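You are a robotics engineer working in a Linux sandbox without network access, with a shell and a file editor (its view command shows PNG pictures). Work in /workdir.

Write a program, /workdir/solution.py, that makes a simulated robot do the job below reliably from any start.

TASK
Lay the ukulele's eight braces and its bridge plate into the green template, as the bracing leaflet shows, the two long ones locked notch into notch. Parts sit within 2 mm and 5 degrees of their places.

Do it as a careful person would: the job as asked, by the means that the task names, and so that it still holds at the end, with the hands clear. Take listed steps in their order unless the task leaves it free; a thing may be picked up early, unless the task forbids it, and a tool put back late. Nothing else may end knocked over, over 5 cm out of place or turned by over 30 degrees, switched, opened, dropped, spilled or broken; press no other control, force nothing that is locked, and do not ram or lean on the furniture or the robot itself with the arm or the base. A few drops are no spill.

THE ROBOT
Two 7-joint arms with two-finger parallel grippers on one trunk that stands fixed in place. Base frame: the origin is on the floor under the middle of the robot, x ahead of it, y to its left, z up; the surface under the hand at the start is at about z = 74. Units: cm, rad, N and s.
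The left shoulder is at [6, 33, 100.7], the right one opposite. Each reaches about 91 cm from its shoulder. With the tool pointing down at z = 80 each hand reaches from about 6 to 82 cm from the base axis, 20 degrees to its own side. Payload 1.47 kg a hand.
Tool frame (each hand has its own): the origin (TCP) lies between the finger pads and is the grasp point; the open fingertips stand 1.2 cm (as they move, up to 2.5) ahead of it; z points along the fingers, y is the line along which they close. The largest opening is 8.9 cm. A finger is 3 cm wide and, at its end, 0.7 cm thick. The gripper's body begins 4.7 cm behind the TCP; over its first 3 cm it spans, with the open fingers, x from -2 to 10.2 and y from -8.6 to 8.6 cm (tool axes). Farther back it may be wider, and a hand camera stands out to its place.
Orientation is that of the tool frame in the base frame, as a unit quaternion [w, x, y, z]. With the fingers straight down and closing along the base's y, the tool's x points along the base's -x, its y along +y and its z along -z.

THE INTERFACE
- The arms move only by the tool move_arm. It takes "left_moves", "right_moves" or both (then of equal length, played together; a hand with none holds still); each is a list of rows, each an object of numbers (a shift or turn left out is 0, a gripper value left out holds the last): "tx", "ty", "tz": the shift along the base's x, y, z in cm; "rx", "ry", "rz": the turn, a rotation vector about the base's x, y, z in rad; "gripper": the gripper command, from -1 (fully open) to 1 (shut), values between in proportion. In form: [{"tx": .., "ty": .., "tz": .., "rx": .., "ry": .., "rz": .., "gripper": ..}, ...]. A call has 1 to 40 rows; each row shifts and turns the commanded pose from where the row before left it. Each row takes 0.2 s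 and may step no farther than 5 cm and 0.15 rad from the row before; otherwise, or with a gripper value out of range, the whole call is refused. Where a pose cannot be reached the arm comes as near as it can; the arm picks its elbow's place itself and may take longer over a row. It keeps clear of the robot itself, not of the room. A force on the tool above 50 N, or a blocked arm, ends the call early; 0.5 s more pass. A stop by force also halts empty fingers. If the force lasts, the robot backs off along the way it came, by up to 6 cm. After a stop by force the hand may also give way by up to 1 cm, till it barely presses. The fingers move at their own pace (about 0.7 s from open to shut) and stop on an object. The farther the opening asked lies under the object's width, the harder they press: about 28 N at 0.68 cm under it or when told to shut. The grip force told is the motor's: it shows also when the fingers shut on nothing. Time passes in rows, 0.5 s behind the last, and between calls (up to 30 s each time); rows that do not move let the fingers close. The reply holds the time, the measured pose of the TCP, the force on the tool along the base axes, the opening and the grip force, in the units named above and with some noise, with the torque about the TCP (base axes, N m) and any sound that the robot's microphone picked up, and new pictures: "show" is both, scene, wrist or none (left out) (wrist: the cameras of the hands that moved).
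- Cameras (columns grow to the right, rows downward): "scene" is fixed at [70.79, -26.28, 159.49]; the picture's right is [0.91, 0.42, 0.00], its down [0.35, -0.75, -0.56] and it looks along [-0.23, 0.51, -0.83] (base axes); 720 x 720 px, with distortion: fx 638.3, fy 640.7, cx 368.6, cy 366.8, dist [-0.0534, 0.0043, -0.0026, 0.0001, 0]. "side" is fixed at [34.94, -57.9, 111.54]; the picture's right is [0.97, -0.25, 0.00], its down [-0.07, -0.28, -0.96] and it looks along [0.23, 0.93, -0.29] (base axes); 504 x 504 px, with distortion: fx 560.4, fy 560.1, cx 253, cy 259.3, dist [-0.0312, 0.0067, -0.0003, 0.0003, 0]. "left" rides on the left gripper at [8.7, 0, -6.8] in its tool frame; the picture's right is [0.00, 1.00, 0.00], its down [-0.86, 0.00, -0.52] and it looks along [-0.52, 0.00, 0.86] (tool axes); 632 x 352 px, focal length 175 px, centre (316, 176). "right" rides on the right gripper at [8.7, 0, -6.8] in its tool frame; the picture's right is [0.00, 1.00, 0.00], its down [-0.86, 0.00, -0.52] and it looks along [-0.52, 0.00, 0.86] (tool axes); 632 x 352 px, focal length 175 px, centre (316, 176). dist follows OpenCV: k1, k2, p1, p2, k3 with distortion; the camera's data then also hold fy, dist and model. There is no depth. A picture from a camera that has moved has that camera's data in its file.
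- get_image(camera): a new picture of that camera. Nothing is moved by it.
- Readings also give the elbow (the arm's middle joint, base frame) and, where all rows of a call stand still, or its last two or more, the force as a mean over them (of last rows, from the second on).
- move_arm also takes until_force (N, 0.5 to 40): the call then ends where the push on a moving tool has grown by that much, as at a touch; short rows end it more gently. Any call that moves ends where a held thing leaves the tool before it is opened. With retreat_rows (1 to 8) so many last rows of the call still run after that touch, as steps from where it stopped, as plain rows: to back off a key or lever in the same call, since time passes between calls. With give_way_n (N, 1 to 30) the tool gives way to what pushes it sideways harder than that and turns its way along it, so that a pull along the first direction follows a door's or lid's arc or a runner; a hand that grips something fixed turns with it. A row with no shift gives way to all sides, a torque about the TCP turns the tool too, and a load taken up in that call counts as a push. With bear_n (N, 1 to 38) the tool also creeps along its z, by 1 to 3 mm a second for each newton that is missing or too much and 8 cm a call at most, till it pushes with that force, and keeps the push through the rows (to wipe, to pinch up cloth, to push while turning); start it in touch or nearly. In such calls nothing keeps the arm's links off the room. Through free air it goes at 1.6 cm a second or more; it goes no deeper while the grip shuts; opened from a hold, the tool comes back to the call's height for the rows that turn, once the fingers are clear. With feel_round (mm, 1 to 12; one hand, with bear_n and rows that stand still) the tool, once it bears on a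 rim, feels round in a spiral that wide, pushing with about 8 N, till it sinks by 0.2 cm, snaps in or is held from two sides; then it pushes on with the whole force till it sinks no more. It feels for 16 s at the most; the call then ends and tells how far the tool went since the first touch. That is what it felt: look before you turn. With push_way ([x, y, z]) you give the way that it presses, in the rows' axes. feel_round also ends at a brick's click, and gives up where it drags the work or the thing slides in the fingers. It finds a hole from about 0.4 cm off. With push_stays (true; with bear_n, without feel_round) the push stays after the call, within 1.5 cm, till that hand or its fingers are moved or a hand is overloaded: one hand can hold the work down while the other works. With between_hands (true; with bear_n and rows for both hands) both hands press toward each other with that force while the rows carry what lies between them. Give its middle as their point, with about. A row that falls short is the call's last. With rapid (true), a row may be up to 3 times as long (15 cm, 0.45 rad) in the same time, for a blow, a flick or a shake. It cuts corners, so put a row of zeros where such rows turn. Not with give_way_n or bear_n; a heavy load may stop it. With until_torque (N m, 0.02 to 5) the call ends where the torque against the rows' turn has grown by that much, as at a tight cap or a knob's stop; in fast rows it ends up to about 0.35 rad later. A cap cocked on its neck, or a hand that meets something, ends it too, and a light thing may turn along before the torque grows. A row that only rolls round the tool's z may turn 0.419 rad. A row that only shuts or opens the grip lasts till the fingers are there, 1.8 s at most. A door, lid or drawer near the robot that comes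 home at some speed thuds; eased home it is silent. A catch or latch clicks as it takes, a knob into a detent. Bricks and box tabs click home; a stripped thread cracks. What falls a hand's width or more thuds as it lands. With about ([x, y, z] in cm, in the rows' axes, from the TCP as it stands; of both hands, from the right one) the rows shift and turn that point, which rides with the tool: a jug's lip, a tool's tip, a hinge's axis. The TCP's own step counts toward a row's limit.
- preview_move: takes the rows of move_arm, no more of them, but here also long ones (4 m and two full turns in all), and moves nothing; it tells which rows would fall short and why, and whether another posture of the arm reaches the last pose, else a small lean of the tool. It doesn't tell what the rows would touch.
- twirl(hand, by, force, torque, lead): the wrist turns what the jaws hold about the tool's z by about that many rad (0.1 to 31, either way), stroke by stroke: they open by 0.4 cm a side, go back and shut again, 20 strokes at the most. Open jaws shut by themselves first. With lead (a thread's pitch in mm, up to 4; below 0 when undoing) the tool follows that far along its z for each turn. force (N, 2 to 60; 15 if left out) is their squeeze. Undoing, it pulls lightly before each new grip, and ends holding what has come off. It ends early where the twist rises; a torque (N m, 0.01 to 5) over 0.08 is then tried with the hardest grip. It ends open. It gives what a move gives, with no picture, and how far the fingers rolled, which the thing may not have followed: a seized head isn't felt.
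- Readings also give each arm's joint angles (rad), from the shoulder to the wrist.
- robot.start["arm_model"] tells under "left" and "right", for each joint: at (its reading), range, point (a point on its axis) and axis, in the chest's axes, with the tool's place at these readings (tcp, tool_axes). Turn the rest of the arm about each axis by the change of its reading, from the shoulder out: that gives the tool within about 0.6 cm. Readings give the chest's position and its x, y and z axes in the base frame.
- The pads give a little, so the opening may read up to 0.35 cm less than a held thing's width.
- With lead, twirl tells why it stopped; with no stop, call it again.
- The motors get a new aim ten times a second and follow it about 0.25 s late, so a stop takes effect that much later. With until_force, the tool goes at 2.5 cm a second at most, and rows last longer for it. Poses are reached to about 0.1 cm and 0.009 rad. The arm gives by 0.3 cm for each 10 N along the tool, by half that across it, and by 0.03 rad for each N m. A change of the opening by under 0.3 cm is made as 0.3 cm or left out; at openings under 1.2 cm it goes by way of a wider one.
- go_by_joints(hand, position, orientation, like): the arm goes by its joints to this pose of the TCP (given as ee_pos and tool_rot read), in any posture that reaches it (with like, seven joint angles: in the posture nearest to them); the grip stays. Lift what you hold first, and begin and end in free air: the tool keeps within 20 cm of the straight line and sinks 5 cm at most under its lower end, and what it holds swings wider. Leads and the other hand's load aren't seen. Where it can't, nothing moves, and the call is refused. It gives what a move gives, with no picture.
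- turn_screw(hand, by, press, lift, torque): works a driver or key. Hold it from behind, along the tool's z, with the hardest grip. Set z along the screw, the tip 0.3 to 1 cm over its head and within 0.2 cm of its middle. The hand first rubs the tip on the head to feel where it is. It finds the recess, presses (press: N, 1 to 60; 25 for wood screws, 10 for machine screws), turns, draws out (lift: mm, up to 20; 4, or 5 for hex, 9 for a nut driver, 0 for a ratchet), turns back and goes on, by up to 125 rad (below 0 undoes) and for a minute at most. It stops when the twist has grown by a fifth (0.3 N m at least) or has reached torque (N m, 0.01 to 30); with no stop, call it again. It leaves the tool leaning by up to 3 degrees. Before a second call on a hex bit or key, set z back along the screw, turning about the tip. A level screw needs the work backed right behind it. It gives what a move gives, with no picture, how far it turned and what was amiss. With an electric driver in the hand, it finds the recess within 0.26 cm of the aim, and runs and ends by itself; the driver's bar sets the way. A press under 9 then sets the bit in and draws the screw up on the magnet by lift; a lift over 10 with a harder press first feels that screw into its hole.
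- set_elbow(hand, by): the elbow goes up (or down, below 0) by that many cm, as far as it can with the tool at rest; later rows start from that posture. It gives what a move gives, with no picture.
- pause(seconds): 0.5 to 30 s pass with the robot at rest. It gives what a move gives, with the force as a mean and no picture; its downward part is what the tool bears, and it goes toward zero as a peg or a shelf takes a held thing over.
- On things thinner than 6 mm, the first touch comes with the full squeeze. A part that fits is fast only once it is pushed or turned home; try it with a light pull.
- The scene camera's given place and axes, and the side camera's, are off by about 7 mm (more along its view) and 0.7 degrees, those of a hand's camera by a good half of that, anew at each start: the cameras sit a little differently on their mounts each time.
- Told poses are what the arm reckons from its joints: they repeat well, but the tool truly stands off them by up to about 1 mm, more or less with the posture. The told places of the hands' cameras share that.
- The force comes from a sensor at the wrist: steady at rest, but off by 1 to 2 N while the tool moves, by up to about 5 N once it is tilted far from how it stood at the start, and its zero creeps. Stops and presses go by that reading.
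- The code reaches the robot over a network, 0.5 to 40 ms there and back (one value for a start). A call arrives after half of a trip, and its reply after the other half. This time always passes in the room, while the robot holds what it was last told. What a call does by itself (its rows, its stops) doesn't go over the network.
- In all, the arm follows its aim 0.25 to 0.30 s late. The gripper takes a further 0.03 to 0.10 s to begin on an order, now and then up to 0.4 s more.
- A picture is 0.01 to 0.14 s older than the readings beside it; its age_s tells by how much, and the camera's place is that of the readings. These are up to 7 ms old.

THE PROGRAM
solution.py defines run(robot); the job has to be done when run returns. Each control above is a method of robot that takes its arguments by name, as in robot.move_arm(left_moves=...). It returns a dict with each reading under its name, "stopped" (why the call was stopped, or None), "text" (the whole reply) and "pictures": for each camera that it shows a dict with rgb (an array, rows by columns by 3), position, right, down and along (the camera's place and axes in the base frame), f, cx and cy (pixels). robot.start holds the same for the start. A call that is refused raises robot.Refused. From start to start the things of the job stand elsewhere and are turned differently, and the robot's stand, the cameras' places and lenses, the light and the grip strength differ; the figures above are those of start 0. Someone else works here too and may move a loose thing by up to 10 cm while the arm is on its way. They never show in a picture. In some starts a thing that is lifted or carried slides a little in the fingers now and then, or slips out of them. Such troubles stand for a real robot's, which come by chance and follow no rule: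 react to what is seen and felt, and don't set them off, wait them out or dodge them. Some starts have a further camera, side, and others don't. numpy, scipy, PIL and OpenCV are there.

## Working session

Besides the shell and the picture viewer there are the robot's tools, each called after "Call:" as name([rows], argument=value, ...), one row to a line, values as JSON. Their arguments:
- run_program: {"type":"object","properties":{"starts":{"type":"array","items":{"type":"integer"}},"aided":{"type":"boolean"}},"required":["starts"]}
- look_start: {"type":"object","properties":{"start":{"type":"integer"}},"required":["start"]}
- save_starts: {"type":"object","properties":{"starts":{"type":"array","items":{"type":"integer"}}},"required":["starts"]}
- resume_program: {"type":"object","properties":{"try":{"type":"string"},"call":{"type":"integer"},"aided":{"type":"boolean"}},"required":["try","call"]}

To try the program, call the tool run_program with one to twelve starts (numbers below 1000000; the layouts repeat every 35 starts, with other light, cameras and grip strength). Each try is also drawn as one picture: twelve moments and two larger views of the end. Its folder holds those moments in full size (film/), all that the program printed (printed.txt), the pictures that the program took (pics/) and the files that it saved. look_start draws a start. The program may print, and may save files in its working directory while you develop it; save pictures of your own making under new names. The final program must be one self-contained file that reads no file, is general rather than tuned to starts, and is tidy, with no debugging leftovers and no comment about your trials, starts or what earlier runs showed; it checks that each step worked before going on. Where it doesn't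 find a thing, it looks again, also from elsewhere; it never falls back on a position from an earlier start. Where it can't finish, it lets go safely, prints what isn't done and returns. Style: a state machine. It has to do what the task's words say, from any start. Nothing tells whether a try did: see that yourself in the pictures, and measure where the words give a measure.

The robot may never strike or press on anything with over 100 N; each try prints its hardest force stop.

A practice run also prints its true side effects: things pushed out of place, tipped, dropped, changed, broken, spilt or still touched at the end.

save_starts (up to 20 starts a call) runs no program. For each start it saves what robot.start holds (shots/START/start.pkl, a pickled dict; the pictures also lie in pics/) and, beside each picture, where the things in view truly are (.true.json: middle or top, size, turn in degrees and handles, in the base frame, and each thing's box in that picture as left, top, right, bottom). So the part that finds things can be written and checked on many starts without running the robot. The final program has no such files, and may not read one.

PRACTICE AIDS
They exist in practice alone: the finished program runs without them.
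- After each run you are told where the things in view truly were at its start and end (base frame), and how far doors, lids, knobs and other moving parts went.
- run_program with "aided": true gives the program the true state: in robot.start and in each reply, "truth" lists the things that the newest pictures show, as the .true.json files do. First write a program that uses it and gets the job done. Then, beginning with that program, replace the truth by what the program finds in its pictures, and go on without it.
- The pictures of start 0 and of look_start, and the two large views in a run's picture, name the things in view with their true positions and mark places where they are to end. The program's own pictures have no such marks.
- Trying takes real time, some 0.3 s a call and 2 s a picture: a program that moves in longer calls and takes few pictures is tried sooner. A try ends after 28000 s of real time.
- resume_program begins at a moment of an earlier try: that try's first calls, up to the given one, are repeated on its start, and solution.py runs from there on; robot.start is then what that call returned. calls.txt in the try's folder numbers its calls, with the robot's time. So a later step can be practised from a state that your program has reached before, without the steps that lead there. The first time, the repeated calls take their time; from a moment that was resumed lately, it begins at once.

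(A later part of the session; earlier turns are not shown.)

```bash
cd /workdir; cat src/a_head.py src/b_model.py src/c_arm.py
```

```text
"""Lays the ukulele's braces and bridge plate into the green template."""
from collections import Counter
from copy import copy
from dataclasses import dataclass, replace
from functools import lru_cache, partial
from itertools import product

import cv2
import numpy as np
from scipy.spatial.transform import Rotation

rad = np.radians
UP = np.array([0.0, 0.0, 1.0])
DOWN = np.diag([-1.0, 1.0, -1.0])


def turn(vector):
    return Rotation.from_rotvec(vector).as_matrix()


def turn_of(matrix):
    return Rotation.from_matrix(matrix).as_rotvec()


def about_z(angle):
    return turn([0.0, 0.0, angle])


def wrap(angle, period=2 * np.pi):
    return (angle + period / 2) % period - period / 2


def unit(angle):
    return np.array([np.cos(angle), np.sin(angle)])


def at(xy, z):
    return np.array([xy[0], xy[1], z], float)


# ---------------------------------------------------------------- the kit
# Template frame: origin where the two long slots cross, v toward the neck, heights from its top.

SLOT_DEPTH = 0.38
SLOT_PLAY = 0.05               # on each side of a part
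TEMPLATE_OVER_TABLE = 2.26
BOARD_OVER_TABLE = 1.6
BOARD = (-13.9, 13.9, -20.05, 17.7, 3.0)     # u from, to; v from, to; corner radius
# The template's edge: its distance from the origin every 10 degrees, from the neck round to the tail.
TEMPLATE_EDGE = (15.9, 16.0, 16.3, 15.9, 14.4, 11.9, 9.5, 8.3, 8.0, 8.2, 9.0, 10.7, 13.5, 16.1, 17.7, 18.4, 18.6, 18.5, 18.3)
NOTCH_AT = -2.0                # along a cross brace, from its middle


@dataclass(frozen=True)
class Kind:
    name: str
    length: float
    width: float
    height: float
    end_height: float
    scallop: float             # length of each carved end
    grip_height: float         # of the fingertips over the part's underside
    short_side: float = 0.0    # of the trapezoid plate, which lies toward its +y
    notch: str = ""
    toppled: "Kind" = None     # the brace that this is, lying on its side with its top toward +y ...
    inverted: bool = False     # ... or upside down

    @property
    def standing(self):
        return self.toppled or self

    @property
    def handed(self):
        """Whether a half turn makes a difference."""
        return bool(self.notch or self.short_side or self.toppled)

    def top(self, s):
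        rise = np.clip((self.length / 2 - np.abs(s)) / self.scallop, 0, 1)
        return self.end_height + (self.height - self.end_height) * rise ** 2

    def corners(self, play=0.0):
        a, b = self.length / 2 + play, self.width / 2 + play
        if self.short_side:
            return np.array([[-a - 1.4 * play, -b], [a + 1.4 * play, -b],
                             [self.short_side / 2 + 0.4 * play, b], [-self.short_side / 2 - 0.4 * play, b]])
        return np.array([[-a, -b], [a, -b], [a, b], [-a, b]])


LOWER = Kind("lower cross brace", 21.0, 0.7, 1.5, 0.35, 3.5, 0.5, notch="top")
UPPER = Kind("upper cross brace", 21.0, 0.7, 1.5, 0.35, 3.5, 0.5, notch="under")
NECK = Kind("neck brace", 10.4, 1.4, 0.8, 0.45, 3.0, 0.33)
TRANSVERSE = Kind("transverse bar", 15.8, 0.9, 1.6, 0.4, 3.5, 0.5)
PLATE = Kind("bridge plate", 10.8, 2.4, 0.4, 0.4, 1.0, 0.0, short_side=6.0)
LONG_TONE = Kind("long tone bar", 14.0, 0.6, 1.3, 0.4, 3.2, 0.5)
SHORT_TONE = Kind("short tone bar", 10.0, 0.6, 1.2, 0.4, 3.2, 0.5)
FINGER = Kind("finger brace", 3.6, 0.6, 1.0, 0.45, 1.35, 0.42)
REST = Kind("plate rest", 5.4, 4.0, 0.8, 0.8, 1.0, 0.0)


@lru_cache(None)
def postures(kind):
    """A part standing and, if it is a brace, on its side and upside down."""
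    if kind is PLATE:
        return (kind,)
    name, length, width, height = kind.name, kind.length, kind.width, kind.height
    return (kind, Kind(name, length, height, width, width, kind.scallop, 0.1, toppled=kind),
            Kind(name, length, width, height, height, kind.scallop, 0.2, toppled=kind, inverted=True))


@dataclass(frozen=True)
class Slot:
    kind: Kind
    u: float
    v: float
    angle: float
    side: int = 1              # the wall, along the part's y, that the part is laid against

    def corners(self):
        return self.kind.corners(SLOT_PLAY) @ about_z(self.angle)[:2, :2].T + [self.u, self.v]


SLOTS = (                      # in the leaflet's order
    Slot(LOWER, 1.414, -1.414, rad(-45), side=-1),
    Slot(UPPER, -1.414, -1.414, rad(225)),
    Slot(NECK, 0.0, 13.66, 0.0),
    Slot(TRANSVERSE, 0.0, 10.96, 0.0),
    Slot(PLATE, 0.0, -5.786, 0.0),
    Slot(LONG_TONE, -0.4, -10.97, rad(-14)),
    Slot(SHORT_TONE, -0.6, -14.37, rad(-14)),
    Slot(FINGER, 7.43, -3.79, rad(225)),
    Slot(FINGER, -7.43, -3.79, rad(-45)),
)


@dataclass
class Frame:
    """A place and axes in the base frame."""
    origin: np.ndarray
    axes: np.ndarray

    @staticmethod
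    def level(xy, z, yaw):
        return Frame(at(xy, z), about_z(yaw))

    @property
    def yaw(self):
        return float(np.arctan2(self.axes[1, 0], self.axes[0, 0]))

    def out(self, points):
        return points @ self.axes.T + self.origin

    def into(self, points):
        return (points - self.origin) @ self.axes

    def then(self, inner):
        return Frame(self.out(inner.origin), self.axes @ inner.axes)

    def relative(self, other):
        return Frame(self.into(other.origin), self.axes.T @ other.axes)

    def inverse(self):
        return Frame(-self.origin @ self.axes, self.axes.T)

    def nudged(self, six):
        return self.then(Frame(np.array(six[:3], float), turn(six[3:])))

    def half_turned(self):
        return self.nudged([0, 0, 0, 0, 0, np.pi])


def rim(corners, spacing, margin=0.0):
    """Points along a polygon's sides, with the outward normals there."""
    points, normals = [], []
    for a, b in zip(corners, np.roll(corners, -1, axis=0)):
        length = np.linalg.norm(b - a)
        d = (b - a) / length
        s = np.linspace(margin, length - margin, max(3, int(length / spacing)))
        points.append(a + s[:, None] * d)
        normals.append(np.tile([d[1], -d[0]], (len(s), 1)))
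    return np.vstack(points), np.vstack(normals)


def outside(corners, points):
    """Distance of points outside a convex polygon (less at its corners, below 0 within)."""
    d = np.roll(corners, -1, axis=0) - corners
    normals = np.stack([d[:, 1], -d[:, 0]], 1) / np.linalg.norm(d, axis=1)[:, None]
    return (points[..., :2] @ normals.T - np.sum(corners * normals, 1)).max(-1)


def outside_board(template, points):
    u0, u1, v0, v1, radius = BOARD
    q = template.into(points)[..., :2] - [(u0 + u1) / 2, (v0 + v1) / 2]
    q = np.abs(q) - [(u1 - u0) / 2 - radius, (v1 - v0) / 2 - radius]
    return np.linalg.norm(np.maximum(q, 0), axis=-1) + np.minimum(q.max(-1), 0) - radius


def flat(points, z=0.0):
    return np.concatenate([points, np.broadcast_to(np.asarray(z, float), points.shape[:-1])[..., None]], -1)


# ---------------------------------------------------------------- the arms

SHOULDER = {"left": np.array([6.0, 33.0, 100.7]), "right": np.array([6.0, -33.0, 100.7])}
WRIST_MIDDLE = -np.pi          # tool yaw less the arm's heading, with the last joint at zero
WRIST_RANGE = rad(155)
CAMERA_ON_TOOL = np.array([8.7, 0.0, -6.8])
GIVE = 0.03                    # cm for each N along the tool
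ARM_REACH = 64.0               # shoulder to wrist joint, not quite stretched


def heading(hand, p):
    return np.arctan2(p[1] - SHOULDER[hand][1], p[0] - SHOULDER[hand][0])


def wound(hand, p, yaw):
    """The same yaw, in the winding that the last joint allows at p."""
    middle = heading(hand, p) + WRIST_MIDDLE
    return middle + wrap(yaw - middle)


def attitude(yaw, tilt=(0.0, 0.0)):
    """Tool axes for a yaw and a lean (about the tool's x and y) off straight down."""
    return about_z(yaw) @ DOWN @ turn([tilt[0], tilt[1], 0.0])


def yaw_and_tilt(axes):
    lean = np.cross(-UP, axes[:, 2])
    lean *= np.arccos(np.clip(-axes[2, 2], -1, 1)) / max(np.linalg.norm(lean), 1e-9)
    upright = turn(-lean) @ axes
    return np.arctan2(-upright[1, 0], -upright[0, 0]), (upright.T @ lean)[:2]


def pose_of(frame):
    return (frame.origin, *yaw_and_tilt(frame.axes))


def between(a, b, t):
    """The pose at that share of the way from a to b. The lean changes evenly in the base's axes."""
    p, yaw = (u + t * (v - u) for u, v in zip(a[:2], b[:2]))
    leans = [attitude(pose[1])[:, :2] @ pose[2] for pose in (a, b)]
    return p, yaw, (leans[0] + t * (leans[1] - leans[0])) @ attitude(yaw)[:, :2]


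def in_reach(hand, p, yaw, tilt=(0.0, 0.0), slack=0.0):
    if abs(wrap(yaw - heading(hand, p) - WRIST_MIDDLE)) > WRIST_RANGE:
        return False
    axis = attitude(yaw, tilt)[:, 2]
    flange = p - 24.7 * axis - SHOULDER[hand]
    across = flange - (flange @ axis) * axis
    wrist = flange - 7.6 * across / np.linalg.norm(across)
    span = np.linalg.norm(wrist)
    if not 28.0 < span < ARM_REACH + slack:
        return False
    rise = np.arcsin(wrist[2] / span) + np.arccos(min(1.0, (span ** 2 - 346) / (59.5 * span)))
    return np.cos(rise) > -0.2                   # the upper arm does not lean far back


def grip_for(opening):
    return float(np.clip(1.0 - opening / 4.44, -1.0, 1.0))


def tip_ahead(opening):
    """How far the fingertips stand ahead of the TCP."""
    return float(np.interp(opening, [0, 1.1, 1.8, 2.6, 4.4, 8.9], [2.43, 2.50, 2.53, 2.51, 2.36, 1.22]))


class Slipped(Exception):
    """The held part has left the fingers."""


class Arm:
    """One arm, moved to absolute poses. Keeps track of the commanded pose."""

    def __init__(self, robot, hand):
        self.robot, self.hand = robot, hand
        self.held = None               # the part in the fingers, in the tool frame
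        self.camera_error = np.zeros(6)
        self.white_balance = np.ones(3, np.float32)
        self.read(robot.start)
        self.resync()

    def read(self, reply):
        self.reply = reply
        w, x, y, z = reply[self.hand + "_tool_rot"]
        self.R = Rotation.from_quat([x, y, z, w]).as_matrix()
        self.p = np.array(reply[self.hand + "_ee_pos"], float)
        self.force = np.array(reply.get(self.hand + "_mean force", reply[self.hand + "_ft_force"]), float)
        self.opening = reply[self.hand + "_opening"]
        self.joints = np.array(reply[self.hand + "_joint angles"], float)

    def resync(self):
        """Takes the measured pose as the commanded one."""
        yaw, self.tilt = yaw_and_tilt(self.R)
        self.aim, self.yaw = self.p.copy(), wound(self.hand, self.p, yaw)

    @property
    def frame(self):
        return Frame(self.p, self.R)

    @property
    def pose(self):
        return self.aim, self.yaw, self.tilt

    def rows(self, p, yaw, tilt, step):
        swing = np.hypot(yaw - self.yaw, np.linalg.norm(attitude(yaw, tilt)[:, 2] - attitude(self.yaw, self.tilt)[:, 2]))
        n = max(1, int(np.ceil(max(np.linalg.norm(p - self.aim) / step, swing / 0.12))))
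        while True:
            axes = [attitude(*between(self.pose, (p, yaw, tilt), t)[1:]) for t in np.linspace(0, 1, n + 1)]
            turns = [turn_of(b @ a.T) for a, b in zip(axes, axes[1:])]
            if np.linalg.norm(turns, axis=1).max() < 0.145:
                break
            n += 1
        keys = ("tx", "ty", "tz", "rx", "ry", "rz")
        rows = [dict(zip(keys, map(float, np.r_[(p - self.aim) / n, by]))) for by in turns]
        self.aim, self.yaw, self.tilt = p, yaw, tilt
        return rows

    def send(self, rows, **options):
        """Plays the rows. False where the move was stopped on its way."""
        for first in range(0, len(rows), 40):
            last = first + 40 >= len(rows)
            extra = {k: v for k, v in options.items() if last or k != "show"}
            self.read(self.robot.move_arm(**{self.hand + "_moves": rows[first:first + 40]}, **extra))
            if self.held and (self.opening < 0.2 or "left the tool" in (self.reply["stopped"] or "")):
                self.resync()
                raise Slipped
            if self.reply["stopped"] or "out of reach" in self.reply["text"]:
                aim = self.pose
                self.resync()
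                if "on the row's line" in self.reply["text"]:
                    way = np.array([rows[0][key] for key in ("tx", "ty", "tz")])
                    self.aim, self.yaw, self.tilt = aim[0] + way * (way @ (self.p - aim[0])) / (way @ way), *aim[1:]
                    if "bear_n" in options:
                        self.aim[2] = self.p[2]
                return False
        if "bear_n" in options:
            self.aim[2] = self.p[2] - GIVE * options["bear_n"]
        return True

    def off_aim(self):
        """How far the tool stands from its commanded pose, as the shift of a point 12 cm out."""
        return max(np.linalg.norm(self.p - self.aim), 12 * np.linalg.norm(turn_of(self.R.T @ attitude(self.yaw, self.tilt))))

    def move(self, *poses, step=4.0, opening=None, rest=0, **options):
        """Goes through poses (position, yaw, tilt); what a pose leaves out stays."""
        rows = []
        for pose in poses:
            p, yaw, tilt = (tuple(pose) + (None, None))[:3]
            p = np.array(p, float)
            rows += self.rows(p, self.yaw if yaw is None else wound(self.hand, p, yaw),
                              self.tilt if tilt is None else np.array(tilt, float), step)
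        rows += [{} for _ in range(rest)]
        if opening is not None:
            rows[0]["gripper"] = grip_for(opening)
        return self.send(rows, **options)

    def shift(self, by, **options):
        return self.move((self.aim + by,), **options)

    def set_opening(self, opening, **options):
        return self.send([{"gripper": grip_for(opening)}, {}], **options)

    def let_go(self, gap):
        width, self.held = max(self.held.kind.width, self.opening), None
        self.set_opening(width + 2 * gap)

    def back_off(self, by):
        return self.shift(-by * self.R[:, 2], step=2.5)

    def feel(self, way, force=2.5, step=0.12, **options):
        """Moves slowly that way. True if it met something."""
        if not self.shift(way, step=step, until_force=force, **options):
            return True
        way = way / np.linalg.norm(way)
        short = (self.aim - self.p) @ way
        if short > 0.25:
            self.aim = self.aim - short * way
        return short > 0.25

    def slide(self, way, usual, **options):
        """Feels along that way for a wall. A stop well short of the usual distance is tried again."""
        start, length = self.p, np.linalg.norm(way)
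        if not self.feel(way, step=0.08, **options):
            return False
        gone = (self.p - start) @ way / length
        return gone > 0.7 * usual or self.feel(way * (1 - gone / length), step=0.08, **options)

    def askew(self):
        return abs(self.joints[2]) > 0.25

    def set_posture(self, p, yaw, tilt=(0.0, 0.0)):
        """Goes to a pose by the joints, with the elbow upright and the wrist unwound."""
        side = 1.0 if self.hand == "right" else -1.0
        twist = wrap(yaw - heading(self.hand, p) - WRIST_MIDDLE)
        like = [side * heading(self.hand, p), 0.1, 0.0, 1.9, 0.0, 1.1, -side * twist]
        x, y, z, w = Rotation.from_matrix(attitude(yaw, tilt)).as_quat()
        try:
            self.read(self.robot.go_by_joints(hand=self.hand, position=[float(v) for v in p],
                                              orientation=[float(v) for v in (w, x, y, z)],
                                              like=[float(v) for v in like]))
        except self.robot.Refused:
            return
        self.aim, self.yaw, self.tilt = np.array(p, float), wound(self.hand, p, yaw), np.array(tilt, float)
        if self.off_aim() > 0.3:
            self.resync()
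```

```bash
cd /workdir; cat src/d_view.py src/dev_log.py
```

```text
# ---------------------------------------------------------------- pictures

def sample(image, pixels):
    pixels = np.asarray(pixels, np.float32)
    return cv2.remap(image, pixels[..., 0], pixels[..., 1], cv2.INTER_LINEAR, borderMode=cv2.BORDER_CONSTANT)


class View:
    """A picture of a hand's camera, with the pose that it was taken from."""

    def __init__(self, arm):
        picture = arm.reply["pictures"][arm.hand]
        self.arm = arm
        self.raw = np.asarray(picture["rgb"])
        self.f = picture["f"]
        self.centre = np.array([picture["cx"], picture["cy"]]) - 0.5
        u, _, vt = np.linalg.svd(np.stack([picture["right"], picture["down"], picture["along"]], 1))
        self.told = Frame(np.array(picture["position"], float), u @ vt)
        self.tool = arm.frame
        self.clear = self.past_fingers(arm.opening)

    @property
    def camera(self):
        return self.told.nudged(self.arm.camera_error)

    @property
    def rgb(self):
        gains = self.arm.white_balance
        return np.minimum(self.raw.astype(np.float32) * gains, 255 * gains.min())

    def project(self, points, camera=None):
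        q = (camera or self.camera).into(points)
        return self.f * q[..., :2] / np.maximum(q[..., 2:], 0.05) + self.centre

    def past_fingers(self, opening):
        """1 where the hand itself is not in the way."""
        clear = np.ones(self.raw.shape[:2], np.uint8)
        tip, half = tip_ahead(opening), opening / 2
        pieces = ([(1.6, half, tip), (1.6, half + 0.8, tip), (1.7, half, tip - 4.5), (1.7, half + 1.0, tip - 4.5)],
                  [(1.7, half, tip - 1.1), (1.7, half + 1.5, tip - 1.1), (2.1, half, tip - 4.5), (2.1, half + 2, tip - 4.2)],
                  [(2.1, half + 2.0, tip - 3.6), (2.1, half, tip - 3.6), (2.1, 0.5, -4.7), (2.1, 5.6 + 0.4 * half, -4.7)])
        for side in (-1, 1):
            for piece in pieces:
                points = np.array([(x * sign, y * side, z) for x, y, z in piece for sign in (-1, 1)])
                hull = cv2.convexHull(self.project(self.tool.out(points)).round().astype(np.int32))
                cv2.fillConvexPoly(clear, hull, 0)
        clear[305:] = 0
        clear[[0, -1]] = clear[:, [0, -1]] = 0
        return cv2.erode(clear, np.ones((5, 5), np.uint8)).astype(np.float32)

    def covered(self, points):
        """1 where the convex body with these corners covers the picture."""
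        q = self.camera.into(points)
        near, far = q[q[:, 2] < 1.0], q[q[:, 2] >= 1.0]
        cuts = [a + (far - a) * ((1.0 - a[2]) / (far[:, 2:] - a[2])) for a in near]
        mask = np.zeros(self.clear.shape, np.uint8)
        if len(far):
            pixels = self.project(self.camera.out(np.vstack([far, *cuts])))
            cv2.fillConvexPoly(mask, cv2.convexHull(pixels.round().astype(np.int32)), 1)
        return mask

    def without(self, parts):
        """The same view, less what these parts hide."""
        view = copy(self)
        for part in parts:
            view.clear = view.clear * (1 - cv2.dilate(self.covered(part.points()), np.ones((7, 7), np.uint8)))
        return view

    def sees(self, pixels):
        return sample(self.clear, pixels) > 0.99


class Plan:
    """A grid on a level plane, onto which views are laid."""

    def __init__(self, x0, x1, y0, y1, z, cell):
        self.corner, self.cell = np.array([x0, y0]), cell
        self.points = flat(np.stack(np.meshgrid(np.arange(x0, x1, cell), np.arange(y0, y1, cell)), -1), z)

    def place(self, pixels):
        return self.corner + np.asarray(pixels) * self.cell

    def paint(self, views):
        """Colours from the nearest view that sees each cell, and where any does."""
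        colours = np.zeros(self.points.shape, np.float32)
        nearest = np.full(self.points.shape[:2], np.inf)
        for view in views:
            pixels = view.project(self.points)
            way = self.points - view.camera.origin
            cost = np.linalg.norm(way, axis=-1) + np.linalg.norm(way[..., :2], axis=-1)
            better = view.sees(pixels) & (cost < nearest)
            colours[better] = sample(view.rgb, pixels)[better]
            nearest[better] = cost[better]
        return colours, np.isfinite(nearest)


def hues(rgb):
    """Red over green and green over blue, as logarithms: both 0 on the grey table."""
    r, g, b = np.moveaxis(np.log(rgb + 6.0), -1, 0)
    return r - g, g - b


def edge_steps(image, pixels, normals, reach):
    """Where along each normal the image falls most steeply, and by how much."""
    t = np.arange(-reach - 1, reach + 1.01, 0.25)
    along = normals[:, ::-1] * [-1, 1]
    lines = pixels[:, None] + t[None, :, None] * normals[:, None]
    profile = sum(sample(image, lines + s * along[:, None]) for s in (-0.7, 0, 0.7)) / 3
    fall, t = profile[:, :-4] - profile[:, 4:], t[2:-2]
    best = np.argmax(fall[:, 2:-2], 1) + 2
    steepest = fall[np.arange(len(pixels)), best]
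    weight = np.clip(fall - 0.4 * steepest[:, None], 0, None) * (np.abs(t - t[best][:, None]) <= 1.5)
    return (weight * t).sum(1) / (weight.sum(1) + 1e-9), steepest


def picture_normals(view, points, normals, tangents):
    """Pixels of edge points, the edges' normals in the picture, and pixels per cm along these."""
    pixels = view.project(points)
    along = view.project(points + 0.01 * tangents) - pixels
    across = (view.project(points + 0.01 * normals) - pixels) / 0.01
    n = along[:, ::-1] * [1, -1] / (np.linalg.norm(along, axis=1)[:, None] + 1e-12)
    scale = np.sum(n * across, 1)
    return pixels, n * np.where(scale < 0, -1, 1)[:, None], np.abs(scale)


def solve(residuals, x, spread, tolerance, rounds=3):
    """Robust least squares, with each unknown held near 0 by its spread."""
    for _ in range(rounds):
        r = residuals(x)
        jacobian = np.stack([(residuals(x + 1e-5 * e) - r) / 1e-5 for e in np.eye(len(x))], 1)
        weight = 1 / (tolerance ** 2 + r ** 2)
        x = x - np.linalg.solve(jacobian.T @ (jacobian * weight[:, None]) + np.diag(spread ** -2.0),
                                jacobian.T @ (weight * r) + x / spread ** 2)
    return x


# ---------------------------------------------------------------- finding the template

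def find_template(view, z, yaws=rad(np.arange(-180, 180, 2.0))):
    """Rough pose of the template, by the pattern of its slots; None if it is not in the view."""
    plan = Plan(20, 100, -30, 70, z, 0.25)
    colours, seen = plan.paint([view])
    green = (np.clip(-hues(colours)[0], -0.4, 0.7) * seen).astype(np.float32)
    best = (0.15, None)
    for yaw in yaws:
        slots = np.zeros((145, 145), np.uint8)
        for slot in SLOTS:
            corners = slot.corners() @ about_z(yaw)[:2, :2].T / plan.cell + 72
            cv2.fillConvexPoly(slots, (corners * 16).round().astype(np.int32), 1, shift=4)
        around = cv2.dilate(slots, np.ones((5, 5), np.uint8)) - slots
        pattern = (around / around.sum() - slots / slots.sum()).astype(np.float32)
        _, score, _, where = cv2.minMaxLoc(cv2.matchTemplate(green, pattern, cv2.TM_CCORR))
        if score > best[0]:
            best = (score, Frame.level(plan.place(np.add(where, 72)), z, yaw))
    return best[1]


def slot_edges(view, template, slots, reach):
    """The edges of the slots' pale floors in a view: template points, pixels found, normals."""
    points, normals, spans = [], [], []
    for slot in slots:
        corners = slot.corners()
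        p, n = rim(corners, 0.2, 0.15)
        alone = np.all([outside(other.corners(), p) > 0.45 for other in SLOTS if other is not slot], 0)
        points.append(p[alone])
        normals.append(n[alone])
        spans.append(np.ptp(corners @ n[alone].T, axis=0))
    p, n, span = flat(np.vstack(points)), flat(np.vstack(normals)), np.concatenate(spans)
    way = p - template.into(view.camera.origin)
    slope = np.sum(way * n, 1) / -way[:, 2]
    p[slope > 0, 2] = -0.33                      # on a far side the floor ends at the wall's foot
    pixels, m, scale = picture_normals(view, template.out(p), n @ template.axes.T, np.cross(UP, n) @ template.axes.T)
    offset, step = edge_steps(view.rgb[..., 0], pixels, m, reach)
    found = view.sees(pixels[None])[0] & (step > 8) & ((span - 0.33 * np.abs(slope)) * scale > 2.5)
    found &= np.linalg.norm(way[:, :2], axis=1) < -1.6 * way[:, 2]
    return p[found], (pixels + offset[:, None] * m)[found], m[found]


def fit_template(view, template, slots, spread, reaches):
    """The template as it appears in one view, and the edge points that agree with it."""
    x = np.zeros(7)
    for reach in reaches:
        p, q, m = slot_edges(view, template.nudged(x[:6]), slots, reach)

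        def residuals(x):
            return np.sum((view.project(template.nudged(x[:6]).out(p)) - q) * m, 1) + x[6]

        x = solve(residuals, x, np.r_[spread, 0.3], reach / 4)
    good = np.abs(residuals(x)) < 0.7
    return template.nudged(x[:6]), (p[good], q[good], m[good])


def calibrate(views, template, spread):
    """Fits one camera's mounting and the template's pose to the views; None if they disagree."""
    arm, edges = views[0].arm, []
    for view in views:
        rough = find_template(view, template.origin[2], template.yaw + rad(np.arange(-4, 4.1)))
        if rough is not None:
            found = fit_template(view, rough, SLOTS, [0.3, 0.3, 0.5, 0.02, 0.02, 0.02], (3, 3, 2, 2, 1.5))[1]
            if len(found[0]) > 150:
                edges.append((view, *found))
    if 2 * len(edges) < len(views):
        return None

    def residuals(x):
        frame = template.nudged(x[6:12])
        return np.concatenate([np.sum((view.project(frame.out(p), view.told.nudged(x[:6])) - q) * m, 1)
                               for view, p, q, m in edges]) + x[12]

    x = np.zeros(13)
    for tolerance in (5.0, 1.0):
        x = solve(residuals, x, np.r_[[0.5] * 3, [0.012] * 3, spread, 0.3], tolerance)
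    if np.median(np.abs(residuals(x))) > 0.7:
        return None
    arm.camera_error = x[:6]
    return template.nudged(x[6:12])




# ---- development only
import pickle as _pk, time as _time, io as _io, builtins as _bi
_out = _io.StringIO()
def print(*a, **k):
    _bi.print(*a, **k, file=_out)
    if a and str(a[0]).startswith('Not done'): _bi.print(*a)
_FIX = [LOWER, UPPER, NECK, TRANSVERSE, PLATE, LONG_TONE, SHORT_TONE, FINGER, REST] + list(SLOTS)
_FIX += [postures(k)[min(1, len(postures(k)) - 1)] for k in _FIX[:8]] + [postures(k)[-1] for k in _FIX[:8]]
def _dump(job):
    class P(_pk.Pickler):
        def persistent_id(s, o):
            if o is job.robot: return 'robot'
            if isinstance(o, dict) and 'pictures' in o: return 'reply'
            if isinstance(o, (Kind, Slot)): return next(i for i, f in enumerate(_FIX) if f is o)
            if isinstance(o, type) and o.__name__ in globals() and o.__module__ == __name__: return 'c' + o.__name__
    b = _io.BytesIO(); P(b).dump(job.__dict__); return b.getvalue()
def _undump(data, robot):
    class U(_pk.Unpickler):
        def persistent_load(s, i):
            return robot if i == 'robot' else robot.start if i == 'reply' else _FIX[i] if isinstance(i, int) else globals()[i[1:]]
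    return U(_io.BytesIO(data)).load()
class _Proxy:
    def __init__(s, r):
        s.r = r; s.start = r.start; s.Refused = r.Refused; s.log = [('start', {}, dict(r.start), '')]; s.tag = ''; s.job = None; s.snap = {}; s.states = []
    def __getattr__(s, n):
        f = getattr(s.r, n)
        def g(**k):
            t0 = _time.time()
            try:
                o = f(**k); o['real'] = _time.time() - t0
            except s.Refused as e:
                print('REFUSED', s.tag, n, str(e)[:150]); raise
            s.log.append((n, k, dict(o), s.tag)); s.snap[len(s.log) - 1] = _snap(s.job)
            if o.get('stopped') and (('until_force' not in k and 'bear_n' not in k) or 'left the tool' in o['stopped']): print('STOP', len(s.log) - 1, s.tag, o['stopped'][:110])
            return o
        return g
def _fr(f): return None if f is None else (f.origin.copy(), f.axes.copy())
def _pt(p): return None if p is None else (p.kind.name + (' inverted' if p.kind.inverted else ' lying' * bool(p.kind.toppled)), _fr(p.frame))
def _snap(j):
    return dict(cam={a.hand: (a.camera_error, a.white_balance) for a in (j.left, j.right)}, template=_fr(j.template),
                room=j.room and (j.room.wall, _fr(j.room.leaflet)), part=_pt(j.part), held=_pt(j.arm.held),
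                seat=_fr(j.seat if j.slot else None), rest=_pt(j.rest), slot=SLOTS.index(j.slot) if j.slot else None,
                loose=[_pt(p) for p in j.loose], laid={SLOTS.index(k): _pt(p) for k, p in j.laid.items()})
_RESUME = None
_init = Job.__init__
def _init2(self, robot):
    robot.job = self; _init(self, robot)
    if _RESUME:
        import base64
        name, data = _RESUME; d = _undump(base64.b64decode(data), robot); self.__dict__.update(d)
        self.left.read(robot.start); self.right.read(robot.start); self.get_ready = getattr(self, name)
Job.__init__ = _init2
def _cmp(what, job, frame):
    k = job.part.kind; c = frame.out(UP * k.height / 2); T = [t for t in job.arm.reply.get('truth', []) if t['name'] == k.name]
    if T:
        t = min(T, key=lambda t: np.linalg.norm(c - t['centre']))
        print(what, k.name[:8], *['%.1f' % v for v in (t['centre'] - c) @ frame.axes], 'yaw%.0f' % np.degrees(wrap(rad(t['yaw']) - frame.yaw, np.pi / 2)), 'tilt', t['tilt'], end='; ' if what == 'SEEN' else '\n')
_QUIET = 'get_ready measure_room measure_template measure_right_camera next_slot find_part find_notch choose_grasp approach take align insert lock lay_plate release press inspect finish'.split()
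def _tagged(name, f):
    def g(self, *a, **kw):
        self.robot.tag = name
        self.robot.states.append((len(self.robot.log) - 1, name, _dump(self)))
        if name not in _QUIET: print('\n>', len(self.robot.log) - 1, name, self.part and self.part.kind.name[:10], end=' ')
        r = f(self, *a, **kw)
        if name == 'align' and r != self.set_aside and 0: _cmp('HELD', self, self.arm.frame.then(self.arm.held.frame))
        if name == 'approach' and r in (self.take, self.drag): _cmp('SEEN', self, self.part.frame)
        if name == 'examine':
            for t in self.arm.reply.get('truth', []):
                if t['name'] == self.slot.kind.name: print('TRUE', t['centre'], t['yaw'], t['tilt'], end=' ')
            for q in self.loose:
                if by_outline(q.kind) is by_outline(self.slot.kind): print('FOUND', 'stray' * q.stray, 'inverted' if q.kind.inverted else 'lying' * bool(q.kind.toppled), q.middle.round(1), round(np.degrees(q.frame.yaw)), round(np.degrees(np.arccos(min(1, q.frame.axes[2, 2])))), round(q.certainty(1), 2), end=' ')
            print()
        return r
    return g
for _n in _QUIET + 'search examine missed drag dropped set_aside hand_over withdraw'.split():
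    setattr(Job, _n, _tagged(_n, getattr(Job, _n)))
_run = run
def run(robot):
    p = _Proxy(robot)
    try:
        _run(p)
    finally:
        open('dev.txt', 'w').write(_out.getvalue())
        _pk.dump(p.log, open('log.pkl', 'wb')); _pk.dump(p.snap, open('snap.pkl', 'wb')); _pk.dump(p.states, open('states.pkl', 'wb'))
```

```bash
cd /workdir; cat src/e_parts.py src/f_room.py
```

```text
# ---------------------------------------------------------------- finding the parts

@lru_cache(None)
def edges_of(kind):
    """Points on a part's edges: places, tangents, and the normals of the two faces that meet there."""
    if kind.short_side or kind is REST:
        shape, depths, axes = kind.corners(), (0.0, kind.height), np.eye(3)
    else:
        s = kind.length / 2 - kind.scallop * np.linspace(0, 1, 4)
        s = np.r_[s, -s[::-1]]
        shape = np.vstack([[[s[-1], 0], [s[0], 0]], np.stack([s, kind.standing.top(s)], 1)])
        depths, axes = (-kind.width / 2, kind.width / 2), np.eye(3)[[0, 2, 1]]
        if kind.inverted:
            shape = [0.0, kind.height] - shape
        elif kind.toppled:
            shape, depths, axes = shape - [0.0, kind.width / 2], (0.0, kind.height), np.eye(3)
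    p, n = rim(shape, 0.22, 0.1)
    pieces = [(flat(p, depth), np.cross(UP, flat(n)), flat(n), np.tile(UP * side, (len(p), 1)))
              for depth, side in zip(depths, (-1, 1))]
    sides = flat(np.roll(shape, -1, axis=0) - shape)
    normals = np.cross(sides, UP) / np.linalg.norm(sides, axis=1)[:, None]
    for share in np.linspace(0.25, 0.75, 6):
        pieces.append((flat(shape, depths[0] + share * (depths[1] - depths[0])), np.tile(UP, (len(shape), 1)),
                       normals, np.roll(normals, 1, axis=0)))
    return tuple(np.vstack(column) @ axes for column in zip(*pieces))


@dataclass(eq=False)
class Part:
    """A thing as seen. Its frame has the origin in the middle of the underside and x along it."""
    kind: Kind
    frame: Frame
    score: float = 0.0         # the share of its outline that the picture bears out
    ends: tuple = (None, None)  # the same for each end, where in view
    notch_known: bool = False
    stray: bool = False        # fallen where it may not lie flat on the table

    def certainty(self, ends_needed):
        ends = sorted((end for end in self.ends if end is not None), reverse=True)
        ends += [0.0] * (ends_needed - len(ends))
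        return self.score * (0.5 + 0.5 * min(ends, default=1.0))

    @property
    def middle(self):
        return self.frame.out(UP * self.kind.height / 2)

    def points(self):
        return self.frame.out(edges_of(self.kind)[0])

    def distance(self, points):
        """How far points are from the part; below 0 within it."""
        x, y, z = np.moveaxis(self.frame.into(points), -1, 0)
        if self.kind is REST:
            beside = np.maximum(np.abs(np.abs(x) - 2.0) - 0.7, np.abs(y) - REST.width / 2)
        else:
            beside = outside(self.kind.corners(), np.stack([x, y], -1))
        return np.maximum(beside, np.maximum(z - self.kind.top(x), -z))

    def half_turned(self):
        return replace(self, frame=self.frame.half_turned())


def tint(view, kind):
    """High on the part, 0 on the table and below 0 on the template, in light and in shade."""
    r, g, b = np.moveaxis(view.rgb, -1, 0)
    return (1.5 * (r - 1.6 * g + 0.6 * b) if kind is PLATE else r - b) / (r + b + 25)


def outline(view, part, top_face):
    """The part's outline in a view, or that of its top face: its own points, their pixels and outward normals."""
    p, tangents, n1, n2 = edges_of(part.kind)
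    way = part.frame.into(view.camera.origin) - p
    way /= np.linalg.norm(way, axis=1)[:, None]
    facing1, facing2 = np.sum(way * n1, 1) > 0, np.sum(way * n2, 1) > 0
    keep = outer = facing1 != facing2
    away = n1 + n2
    if top_face:
        up1, up2 = n1 @ part.frame.axes[2] > 0.6, n2 @ part.frame.axes[2] > 0.6
        keep = (up1 != up2) & np.where(up1, facing1, facing2)
        away = np.where(outer[:, None], away, np.where(up1[:, None], n2, n1))
    keep = keep & (np.abs(np.sum(way * tangents, 1)) < 0.93) & (np.sum(n1 * n2, 1) < 0.7)
    turned = part.frame.axes.T
    pixels, m, _ = picture_normals(view, part.frame.out(p[keep]), away[keep] @ turned, tangents[keep] @ turned)
    return p[keep], pixels, m


def fit_outline(views, masks, part, spread, reaches, by_colour):
    """Moves a part's model onto its coloured outline, or onto the rim of its bright top face or dark body."""
    colours, dark = [tint(view, part.kind) for view in views], part.kind is PLATE
    bleed = 0.7 if by_colour else 0.0            # pixels by which colour runs over an edge
    x = np.zeros(7)
    for reach in reaches:
        guess, edges = replace(part, frame=part.frame.nudged(x[:6])), []
        for view, colour, mask in zip(views, colours, masks):
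            p, pixels, m = outline(view, guess, not (by_colour or dark))
            if not len(p):
                continue
            image = colour if by_colour else -view.rgb[..., 1] if dark else view.rgb[..., 0]
            offset, step = edge_steps(image, pixels + bleed * m, m, reach)
            found = pixels + (offset[:, None] + bleed) * m
            within, beyond = (sample(image, (found + d * m)[None])[0] for d in (-1.5, 2.0))
            if by_colour:
                plain = (step > 0.02) & (within > 0.06) & (beyond < 0.6 * within)
            else:
                plain = within - beyond > 0.15 * np.maximum(np.abs(within), np.abs(beyond))
                inward = np.array([1.5, 2.5, 3.5] if dark else [1.5])[:, None, None]
                plain &= sample(colour, found - inward * m).mean(0) > 0.02
            seen = view.sees(pixels[None])[0] & (sample(mask, (pixels + 1.5 * m)[None])[0] > 0.99)
            edges.append((view, p[seen], found[seen], m[seen], plain[seen]))
        if sum(len(edge[1]) for edge in edges) < 10:
            return replace(part, score=0.0)
        plain = np.concatenate([edge[4] for edge in edges])

        def residuals(x):
            frame = part.frame.nudged(x[:6])
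            return plain * (bleed + x[6] + np.concatenate([np.sum((view.project(frame.out(p)) - q) * m, 1)
                                                           for view, p, q, m, _ in edges]))

        x = solve(residuals, x, np.r_[spread, 0.15], reach / 3)
    along = np.concatenate([edge[1][:, 0] for edge in edges]) / (part.kind.length / 2)
    tip = 0.7 if part.kind is PLATE else 0.995
    agrees = plain & (np.abs(residuals(x)) < np.where(np.abs(along) > tip, 2.0, 1.1))
    ends = [float(agrees[where].mean()) if where.sum() > 1 else None for where in (along > tip, along < -tip)]
    score = agrees.mean() * min(1.0, 1.8 - abs(x[6]))
    return replace(part, frame=part.frame.nudged(x[:6]), score=float(score), ends=tuple(ends))


def fit_part(views, part, spread, reaches, masks=None):
    """The better of the fits by brightness and by colour. spread is in the part's own axes."""
    masks = masks or [view.clear for view in views]
    fit = fit_outline(views, masks, part, spread, reaches, False)
    if fit.certainty(0) > 0.8:
        return fit
    return max(fit, fit_outline(views, masks, part, spread, reaches, True), key=lambda one: one.certainty(0))


ON_A_LEVEL = np.array([0.5, 0.5, 1e-4, 1e-5, 1e-5, 0.1])


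def rosewood(red, yellow):
    return (red > 0.15) & (yellow < 0.72 * red)


def blobs(view, mask, z):
    """Wood-coloured patches within the mask: (reddish, middle, yaw, length) of each."""
    x, y, height = view.camera.origin - z * UP
    plan = Plan(x - 1.4 * height, x + 1.4 * height, y - 1.4 * height, y + 1.4 * height, z, 0.125)
    pixels = view.project(plan.points)
    seen = sample(mask, pixels) > 0.99
    colours = cv2.GaussianBlur(sample(view.rgb, pixels), (0, 0), 1.0)
    red, yellow = hues(colours)
    bright = cv2.morphologyEx(np.log(colours[..., 0] + 6), cv2.MORPH_TOPHAT, np.ones((17, 17), np.uint8))
    plate = seen & rosewood(red, yellow)
    plate = cv2.morphologyEx(plate.astype(np.uint8), cv2.MORPH_OPEN, np.ones((4, 4), np.uint8))
    wood = ((yellow > 0.18) & (red + yellow > 0.3)) | ((bright > 0.25) & (yellow > 0.06))
    wood &= seen & (yellow < 0.9) & (cv2.dilate(plate, np.ones((19, 19), np.uint8)) == 0)
    tops = cv2.morphologyEx((wood & (bright > 0.25)).astype(np.uint8), cv2.MORPH_CLOSE, np.ones((3, 3), np.uint8))
    for reddish, patches in ((True, plate), (False, wood.astype(np.uint8)), (False, tops)):
        for contour in cv2.findContours(patches, cv2.RETR_EXTERNAL, cv2.CHAIN_APPROX_NONE)[0]:
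            middle, size, angle = cv2.minAreaRect(contour)
            yaw = rad(angle) + (np.pi / 2 if size[1] > size[0] else 0)
            if cv2.contourArea(contour) * plan.cell ** 2 > 0.8:
                yield reddish, plan.place(middle), yaw, max(size) * plan.cell


def notch_side(view, part, notch):
    """Evidence, in a view from the side, for a notch toward the part's -x (above 0) or +x (below 0)."""
    line, image = np.array([0.0, 0.0, part.kind.height]), np.log(view.rgb[..., 0] + 6)
    if notch == "under":
        side = np.sign(part.frame.into(view.camera.origin)[1])
        line, image = np.array([0.0, side * part.kind.width / 2, 0.4]), 5 * tint(view, part.kind)
    along = np.arange(-1.2, 1.21, 0.1)
    pixels = view.project(part.frame.out(line + np.add.outer([NOTCH_AT, -NOTCH_AT], along)[..., None] * [1, 0, 0]))
    if not view.sees(pixels).all():
        return 0.0
    values = sample(image, pixels)
    beside = np.minimum(values[:, along < -0.65].mean(1), values[:, along > 0.65].mean(1))
    dips = beside - np.sort(values[:, np.abs(along) < 0.45])[:, :4].mean(1)
    return float(max(dips[0], 0) - max(dips[1], 0))


def overlap(a, b):
    """Whether two parts, seen from above, claim the same ground."""
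    def spine(part):
        return part.frame.out(np.linspace(-0.45, 0.45, 40)[:, None] * [part.kind.length, 0, 0])
    return min(outside(one.kind.corners(), one.frame.into(spine(other))).min() for one, other in ((a, b), (b, a))) < 0.1


def rest_under(view, plate):
    """Whether the pale bars of the rest stick out from under the plate."""
    bars = np.array([(x, y, 0.0) for x in np.linspace(-3.2, 3.2, 33) for y in (-1.65, 1.65)])
    yellow = hues(sample(view.rgb, view.project(plate.frame.out(bars))[None])[0])[1]
    return (yellow > 0.17).mean() > 0.15


def ways_round(kind):
    """The yaws at which a part's outline differs."""
    return (0.0, np.pi) if kind.short_side or (kind.toppled and not kind.inverted) else (0.0,)


def find_parts(views, room, kinds):
    """The parts that lie flat on the table, as far as the views show them."""
    found = []
    for view in views:
        mask, here = room.table_mask(view), []
        for reddish, middle, yaw, length in blobs(view, mask, room.table + 0.6):
            if any(part.certainty(2) > 0.85 and part.distance(at(middle, room.table + 0.2)) < 1.0 for part in here):
                continue
            for kind in kinds:
                if reddish != (kind is PLATE) or not -1.0 - 1.5 * reddish < length - kind.length < 1.6:
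                    continue
                for z, way in product((0.0, REST.height)[:1 + reddish], ways_round(kind)):
                    guess = Part(kind, Frame.level(middle, room.table + z, yaw + way))
                    part = fit_part([view], guess, ON_A_LEVEL, (5, 3, 2), [mask])
                    if not reddish or rest_under(view, part) == (z > 0):
                        here.append(part)
        found += [(part.certainty(2) - 0.01 * np.linalg.norm((part.middle - view.camera.origin)[:2]), part)
                  for part in here if part.certainty(2) > (0.5 if part.kind is PLATE else 0.72)]
    parts = []
    for _, part in sorted(found, key=lambda entry: -entry[0]):
        if not any(overlap(part, other) for other in parts):
            parts.append(part)
    return parts


def true_posture(views, room, part):
    """The part in the posture that the views, taken one by one, bear out best; None if they bear out none."""
    rivals = []
    for posture in postures(part.kind.standing):
        for way in ways_round(posture):
            guess = Part(posture, part.frame.nudged([0, 0, 0, 0, 0, way]))
            fits = [fit_part([view], guess, ON_A_LEVEL, (5, 3, 2), [room.table_mask(view)]) for view in views]
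            rivals.append((np.mean([fit.certainty(1) for fit in fits]), max(fits, key=lambda fit: fit.certainty(2))))
    print("POSTURES", *["%.2f" % r[0] for r in rivals], end=" ")  # dev
    score, best = max(rivals, key=lambda rival: rival[0])
    return best if score > 0.45 else None


def without_marks(view, template, slots):
    """The same view, less these pale slots and the pale band round the template."""
    marks = np.zeros(view.clear.shape, np.uint8)
    for slot in slots:
        marks |= view.covered(template.out(np.vstack([flat(slot.corners(), z) for z in (0.0, -SLOT_DEPTH)])))
    radii = np.r_[TEMPLATE_EDGE, TEMPLATE_EDGE[-2::-1]]
    edge = radii[:, None] * unit(rad(np.arange(90, 451, 10))).T
    for a, b in zip(edge, edge[1:]):
        out = (b - a)[::-1] * [1, -1] / np.linalg.norm(b - a)
        marks |= view.covered(template.out(flat(np.array([a - 0.1 * out, b - 0.1 * out, a + 0.7 * out, b + 0.7 * out]), -0.3)))
    view = copy(view)
    view.clear = view.clear * (1 - cv2.dilate(marks, np.ones((4, 4), np.uint8)))
    return view


def unexplained(view, room, kind, things, slots=SLOTS):
    """The same view, less all that is known to be there and could be taken for such a part."""
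    view = view.without(things)
    view.clear = room.table_mask(view, and_board=True)
    return view if kind is PLATE else without_marks(view, room.template, slots)


def likely_places(views, kind, place, reach, heights):
    """Scores and level frames on a part's top at which the views agree on a strip of its colour."""
    x, y, cell = *place[:2], 0.15
    size, found = int(kind.length / cell / 2) + 12, []
    for z in heights:
        plan, votes = Plan(x - reach, x + reach, y - reach, y + reach, z, cell), 0.0
        for view in views:
            pixels = view.project(plan.points)
            colours = cv2.GaussianBlur(sample(view.rgb, pixels), (0, 0), 0.7)
            red, yellow = hues(colours)
            bright = cv2.morphologyEx(np.log(colours[..., 1] + 6), cv2.MORPH_TOPHAT, np.ones((23, 23), np.uint8))
            fits = rosewood(red, yellow) if kind is PLATE else (bright > 0.18) & (yellow > 0.12)
            votes = votes + view.sees(pixels) * (fits - 0.3)
        votes = np.pad(votes / len(views), size).astype(np.float32)
        for yaw in np.arange(0, np.pi, 0.5 / kind.length):
            pattern = np.zeros((2 * size + 1, 2 * size + 1), np.float32)
            for length, value in ((kind.length + 3, -0.5), (kind.length, 1.0)):
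                corners = replace(kind, length=length, short_side=0.0).corners() @ about_z(yaw)[:2, :2].T / cell + size
                cv2.fillConvexPoly(pattern, (corners * 16).round().astype(np.int32), value, shift=4)
            _, score, _, where = cv2.minMaxLoc(cv2.matchTemplate(votes, pattern / np.float32((pattern > 0).sum()), cv2.TM_CCORR))
            found.append((score, Frame.level(plan.place(where), z, yaw)))
    best = []
    for score, frame in sorted(found, key=lambda entry: -entry[0]):
        if score > 0.1 and all(np.linalg.norm(frame.origin - other.origin) > 0.5
                               or abs(wrap(frame.yaw - other.yaw, np.pi)) > 0.3 for _, other in best):
            best.append((score, frame))
    return best[:4]


def stray_fits(views, room, kind, place, heights):
    """Free fits of a part, in all its postures, to the likely places; less those that would lie within the board."""
    for _, top in likely_places(views, kind, place, 9.0 + kind.length / 2, heights):
        for posture in postures(kind):
            for way in ways_round(posture):
                guess = Part(posture, top.nudged([0, 0, -posture.height, 0, 0, way]))
                fit = fit_part(views, guess, np.array([0.5, 0.5, 0.6, 0.1, 0.12, 0.1]), (8, 5, 3, 2, 2))
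                points = fit.points()
                if fit.certainty(1) > 0.45 and np.percentile(room.floor_under(points) - points[:, 2], 75) < 0.35:
                    yield fit


def find_stray(views, room, kind, place, things):
    """A part near that place, also where it lies at a slant, on the board or on other parts; None if unseen."""
    masked = [unexplained(view, room, kind, things) for view in views]
    fits = list(stray_fits(masked, room, kind, place, room.table + np.arange(0.6, 4.5, 0.6)))
    if not any(fit.certainty(1) > 0.75 for fit in fits):         # it may lie along a slot
        unmasked = [unexplained(view, room, kind, things, ()) for view in views]
        fits += stray_fits(unmasked, room, kind, place, room.template.origin[2] + np.array([0.5, 0.85, 1.2]))
    best = max(fits, key=lambda part: part.certainty(1), default=None)
    if best and best.frame.origin[2] < room.table + 0.4:
        level = true_posture(views, room, replace(best, frame=Frame.level(best.frame.origin, room.table, best.frame.yaw)))
        if level and level.score > best.score - 0.1:
            return level
    return best and replace(best, stray=True)


def lies_so(views, part, things):
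    """Whether the views bear out a part's place among the things."""
    masks = [view.without([thing for thing in things if thing is not part]).clear for view in views]
    fit = fit_part(views, part, np.array([0.3, 0.3, 0.1, 0.01, 0.01, 0.03]), (4, 2, 2), masks)
    off = part.frame.relative(fit.frame)
    print("INSPECT", part.kind.name[:5], round(fit.score, 2), off.origin.round(2), round(np.degrees(off.yaw), 1))  # dev
    return fit.score > (0.45 if part.kind is PLATE else 0.75) and np.abs(off.origin[:2]).max() < 0.3

# ---------------------------------------------------------------- the room

LEAFLET = (12.4, 21.0, 26.5)   # how far its top leans back, half its width, its height


def find_leaflet(views, template, z):
    """The middle of the leaflet's foot, by the contrast along its white border; None if unseen."""
    back, half, height = LEAFLET
    rise = np.array([back, 0.0, height]) / np.hypot(back, height)
    border = [(np.array([0.0, y, 0.0]), rise, np.array([-1.0, 0, 0])) for y in np.linspace(1 - half, half - 1, 8)]
    for side, s in product((np.array([0.0, -1, 0]), np.array([0.0, 1, 0])), np.linspace(0.7, 12.0, 8)):
        border.append((s * rise + half * side, -side, side))
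    whites = [np.log(view.rgb.min(-1) + 6) for view in views]
    colourful = [np.log(view.rgb.max(-1) + 6) - white for view, white in zip(views, whites)]

    def search(feet, yaws, gap):
        marks = np.vstack([[p + gap * inward, p + gap * outward, p + 1.2 * outward] for p, inward, outward in border])
        places, best = feet.points.reshape(-1, 1, 3), (0.05, None)
        for yaw in yaws:
            total = weight = 0.0
            for view, white, colour in zip(views, whites, colourful):
                pixels = view.project(places + marks @ about_z(yaw).T)
                shape = (len(places), len(border), 3)
                seen = view.sees(pixels).reshape(shape).all(-1)
                grey = sample(colour, pixels).reshape(shape).max(-1) < 0.2
                values = sample(white, pixels).reshape(shape)
                total = total + np.clip(values[..., 0] - values[..., 1:].max(-1), -0.3, 0.3) * seen * grey
                weight = weight + seen
            foot, right, left = (total / np.maximum(weight, 1)).reshape(-1, 3, 8).mean(2).T
            score = (foot + right + left + np.minimum(right, left)) / 4
            if score.max() > best[0]:
                best = (score.max(), Frame(places[score.argmax(), 0], about_z(yaw)))
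        return best[1]

    x, y, _ = template.origin
    rough = search(Plan(x + 12, x + 22, y - 20, y + 15, z, 0.4), rad(np.arange(-4, 4.1, 2)), 0.5)
    if rough is None:
        return None
    x, y, _ = rough.origin
    return search(Plan(x - 1, x + 1, y - 1, y + 1, z, 0.1), rough.yaw + rad(np.arange(-2, 2.1, 0.5)), 0.2) or rough


def find_wall(view, template, z):
    """The y at which the grey table ends at the wall; None if the view does not show it."""
    x, y, _ = template.origin
    plan = Plan(x - 25, x + 25, y + 20, y + 50, z, 0.25)
    colours, seen = plan.paint([view])
    rows = np.flatnonzero(seen.mean(1) > 0.7)
    warm = np.array([np.percentile(sum(hues(colours[row][seen[row]])), 20) for row in rows])
    steps = [np.median(warm[i:i + 12]) + warm[i] - np.median(warm[i - 12:i]) - warm[i - 1]
             for i in range(12, len(warm) - 5)]
    if not steps or max(steps) < 0.1:
        return None
    return float(plan.place([0, rows[12 + int(np.argmax(steps))]])[1])


@dataclass
class Room:
    """The fixed things round the job."""
    template: Frame
    wall: float                # y of the table's edge at the wall on the left
    leaflet: Frame
    shunned: tuple = ()        # grasps that did not work
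    sunk: float = 0.0          # how far fingertips that feel their way may be planned below the board's top

    @property
    def table(self):
        return self.template.origin[2] - TEMPLATE_OVER_TABLE

    def table_mask(self, view, and_board=False):
        """1 where a view shows the table, and not the hand, the leaflet, the walls or the board."""
        u0, u1, v0, v1, radius = BOARD
        ring = np.array([unit(a) for a in rad(np.arange(0, 360, 15) + 0.01)])
        ring = ring * (radius + 0.1) + np.where(ring > 0, [u1 - radius, v1 - radius], [u0 + radius, v0 + radius])
        board = np.vstack([flat(ring, z - TEMPLATE_OVER_TABLE) for z in (0.0, BOARD_OVER_TABLE)])
        back, half, height = LEAFLET
        leaflet = np.array([(x, y, z) for x, z in ((-0.3, 0), (back, height + 0.5), (back + 8, 0))
                            for y in (-half - 0.4, half + 0.4)])
        table = np.array([(x, y, self.table) for x in (22.0, 96.0) for y in (self.wall - 90, self.wall - 0.2)])
        hidden = view.covered(self.leaflet.out(leaflet))
        if not and_board:
            hidden |= view.covered(self.template.out(board))
        return view.clear * view.covered(table) * (1 - hidden)

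    def floor_under(self, points):
        """The least height at which anything can lie at these places."""
        u, v, _ = self.template.into(points).T
        edge = np.interp(np.abs(np.arctan2(u, v)), rad(np.arange(0, 181, 10)), TEMPLATE_EDGE)
        on_board = outside_board(self.template, points) < -0.3
        return self.table + np.where(np.hypot(u, v) < edge - 0.3, TEMPLATE_OVER_TABLE - SLOT_DEPTH, BOARD_OVER_TABLE * on_board)

    def clearance(self, points, things):
        """The least distance of the points from the board, the wall, the leaflet and the things."""
        beside, over = outside_board(self.template, points), points[..., 2] - self.table + self.sunk
        x, y, z = np.moveaxis(self.leaflet.into(points), -1, 0)
        back, half, height = LEAFLET
        face = (z * back - x * height) / np.hypot(back, height)
        gaps = [np.maximum(beside, over - BOARD_OVER_TABLE),
                np.maximum(beside + 0.6, over - TEMPLATE_OVER_TABLE),
                self.wall + 0.35 - points[..., 1],
                np.maximum(np.maximum(face, np.abs(y) - half), z - height) - 0.4]
        return float(min(gap.min() for gap in gaps + [thing.distance(points) for thing in things]))
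```

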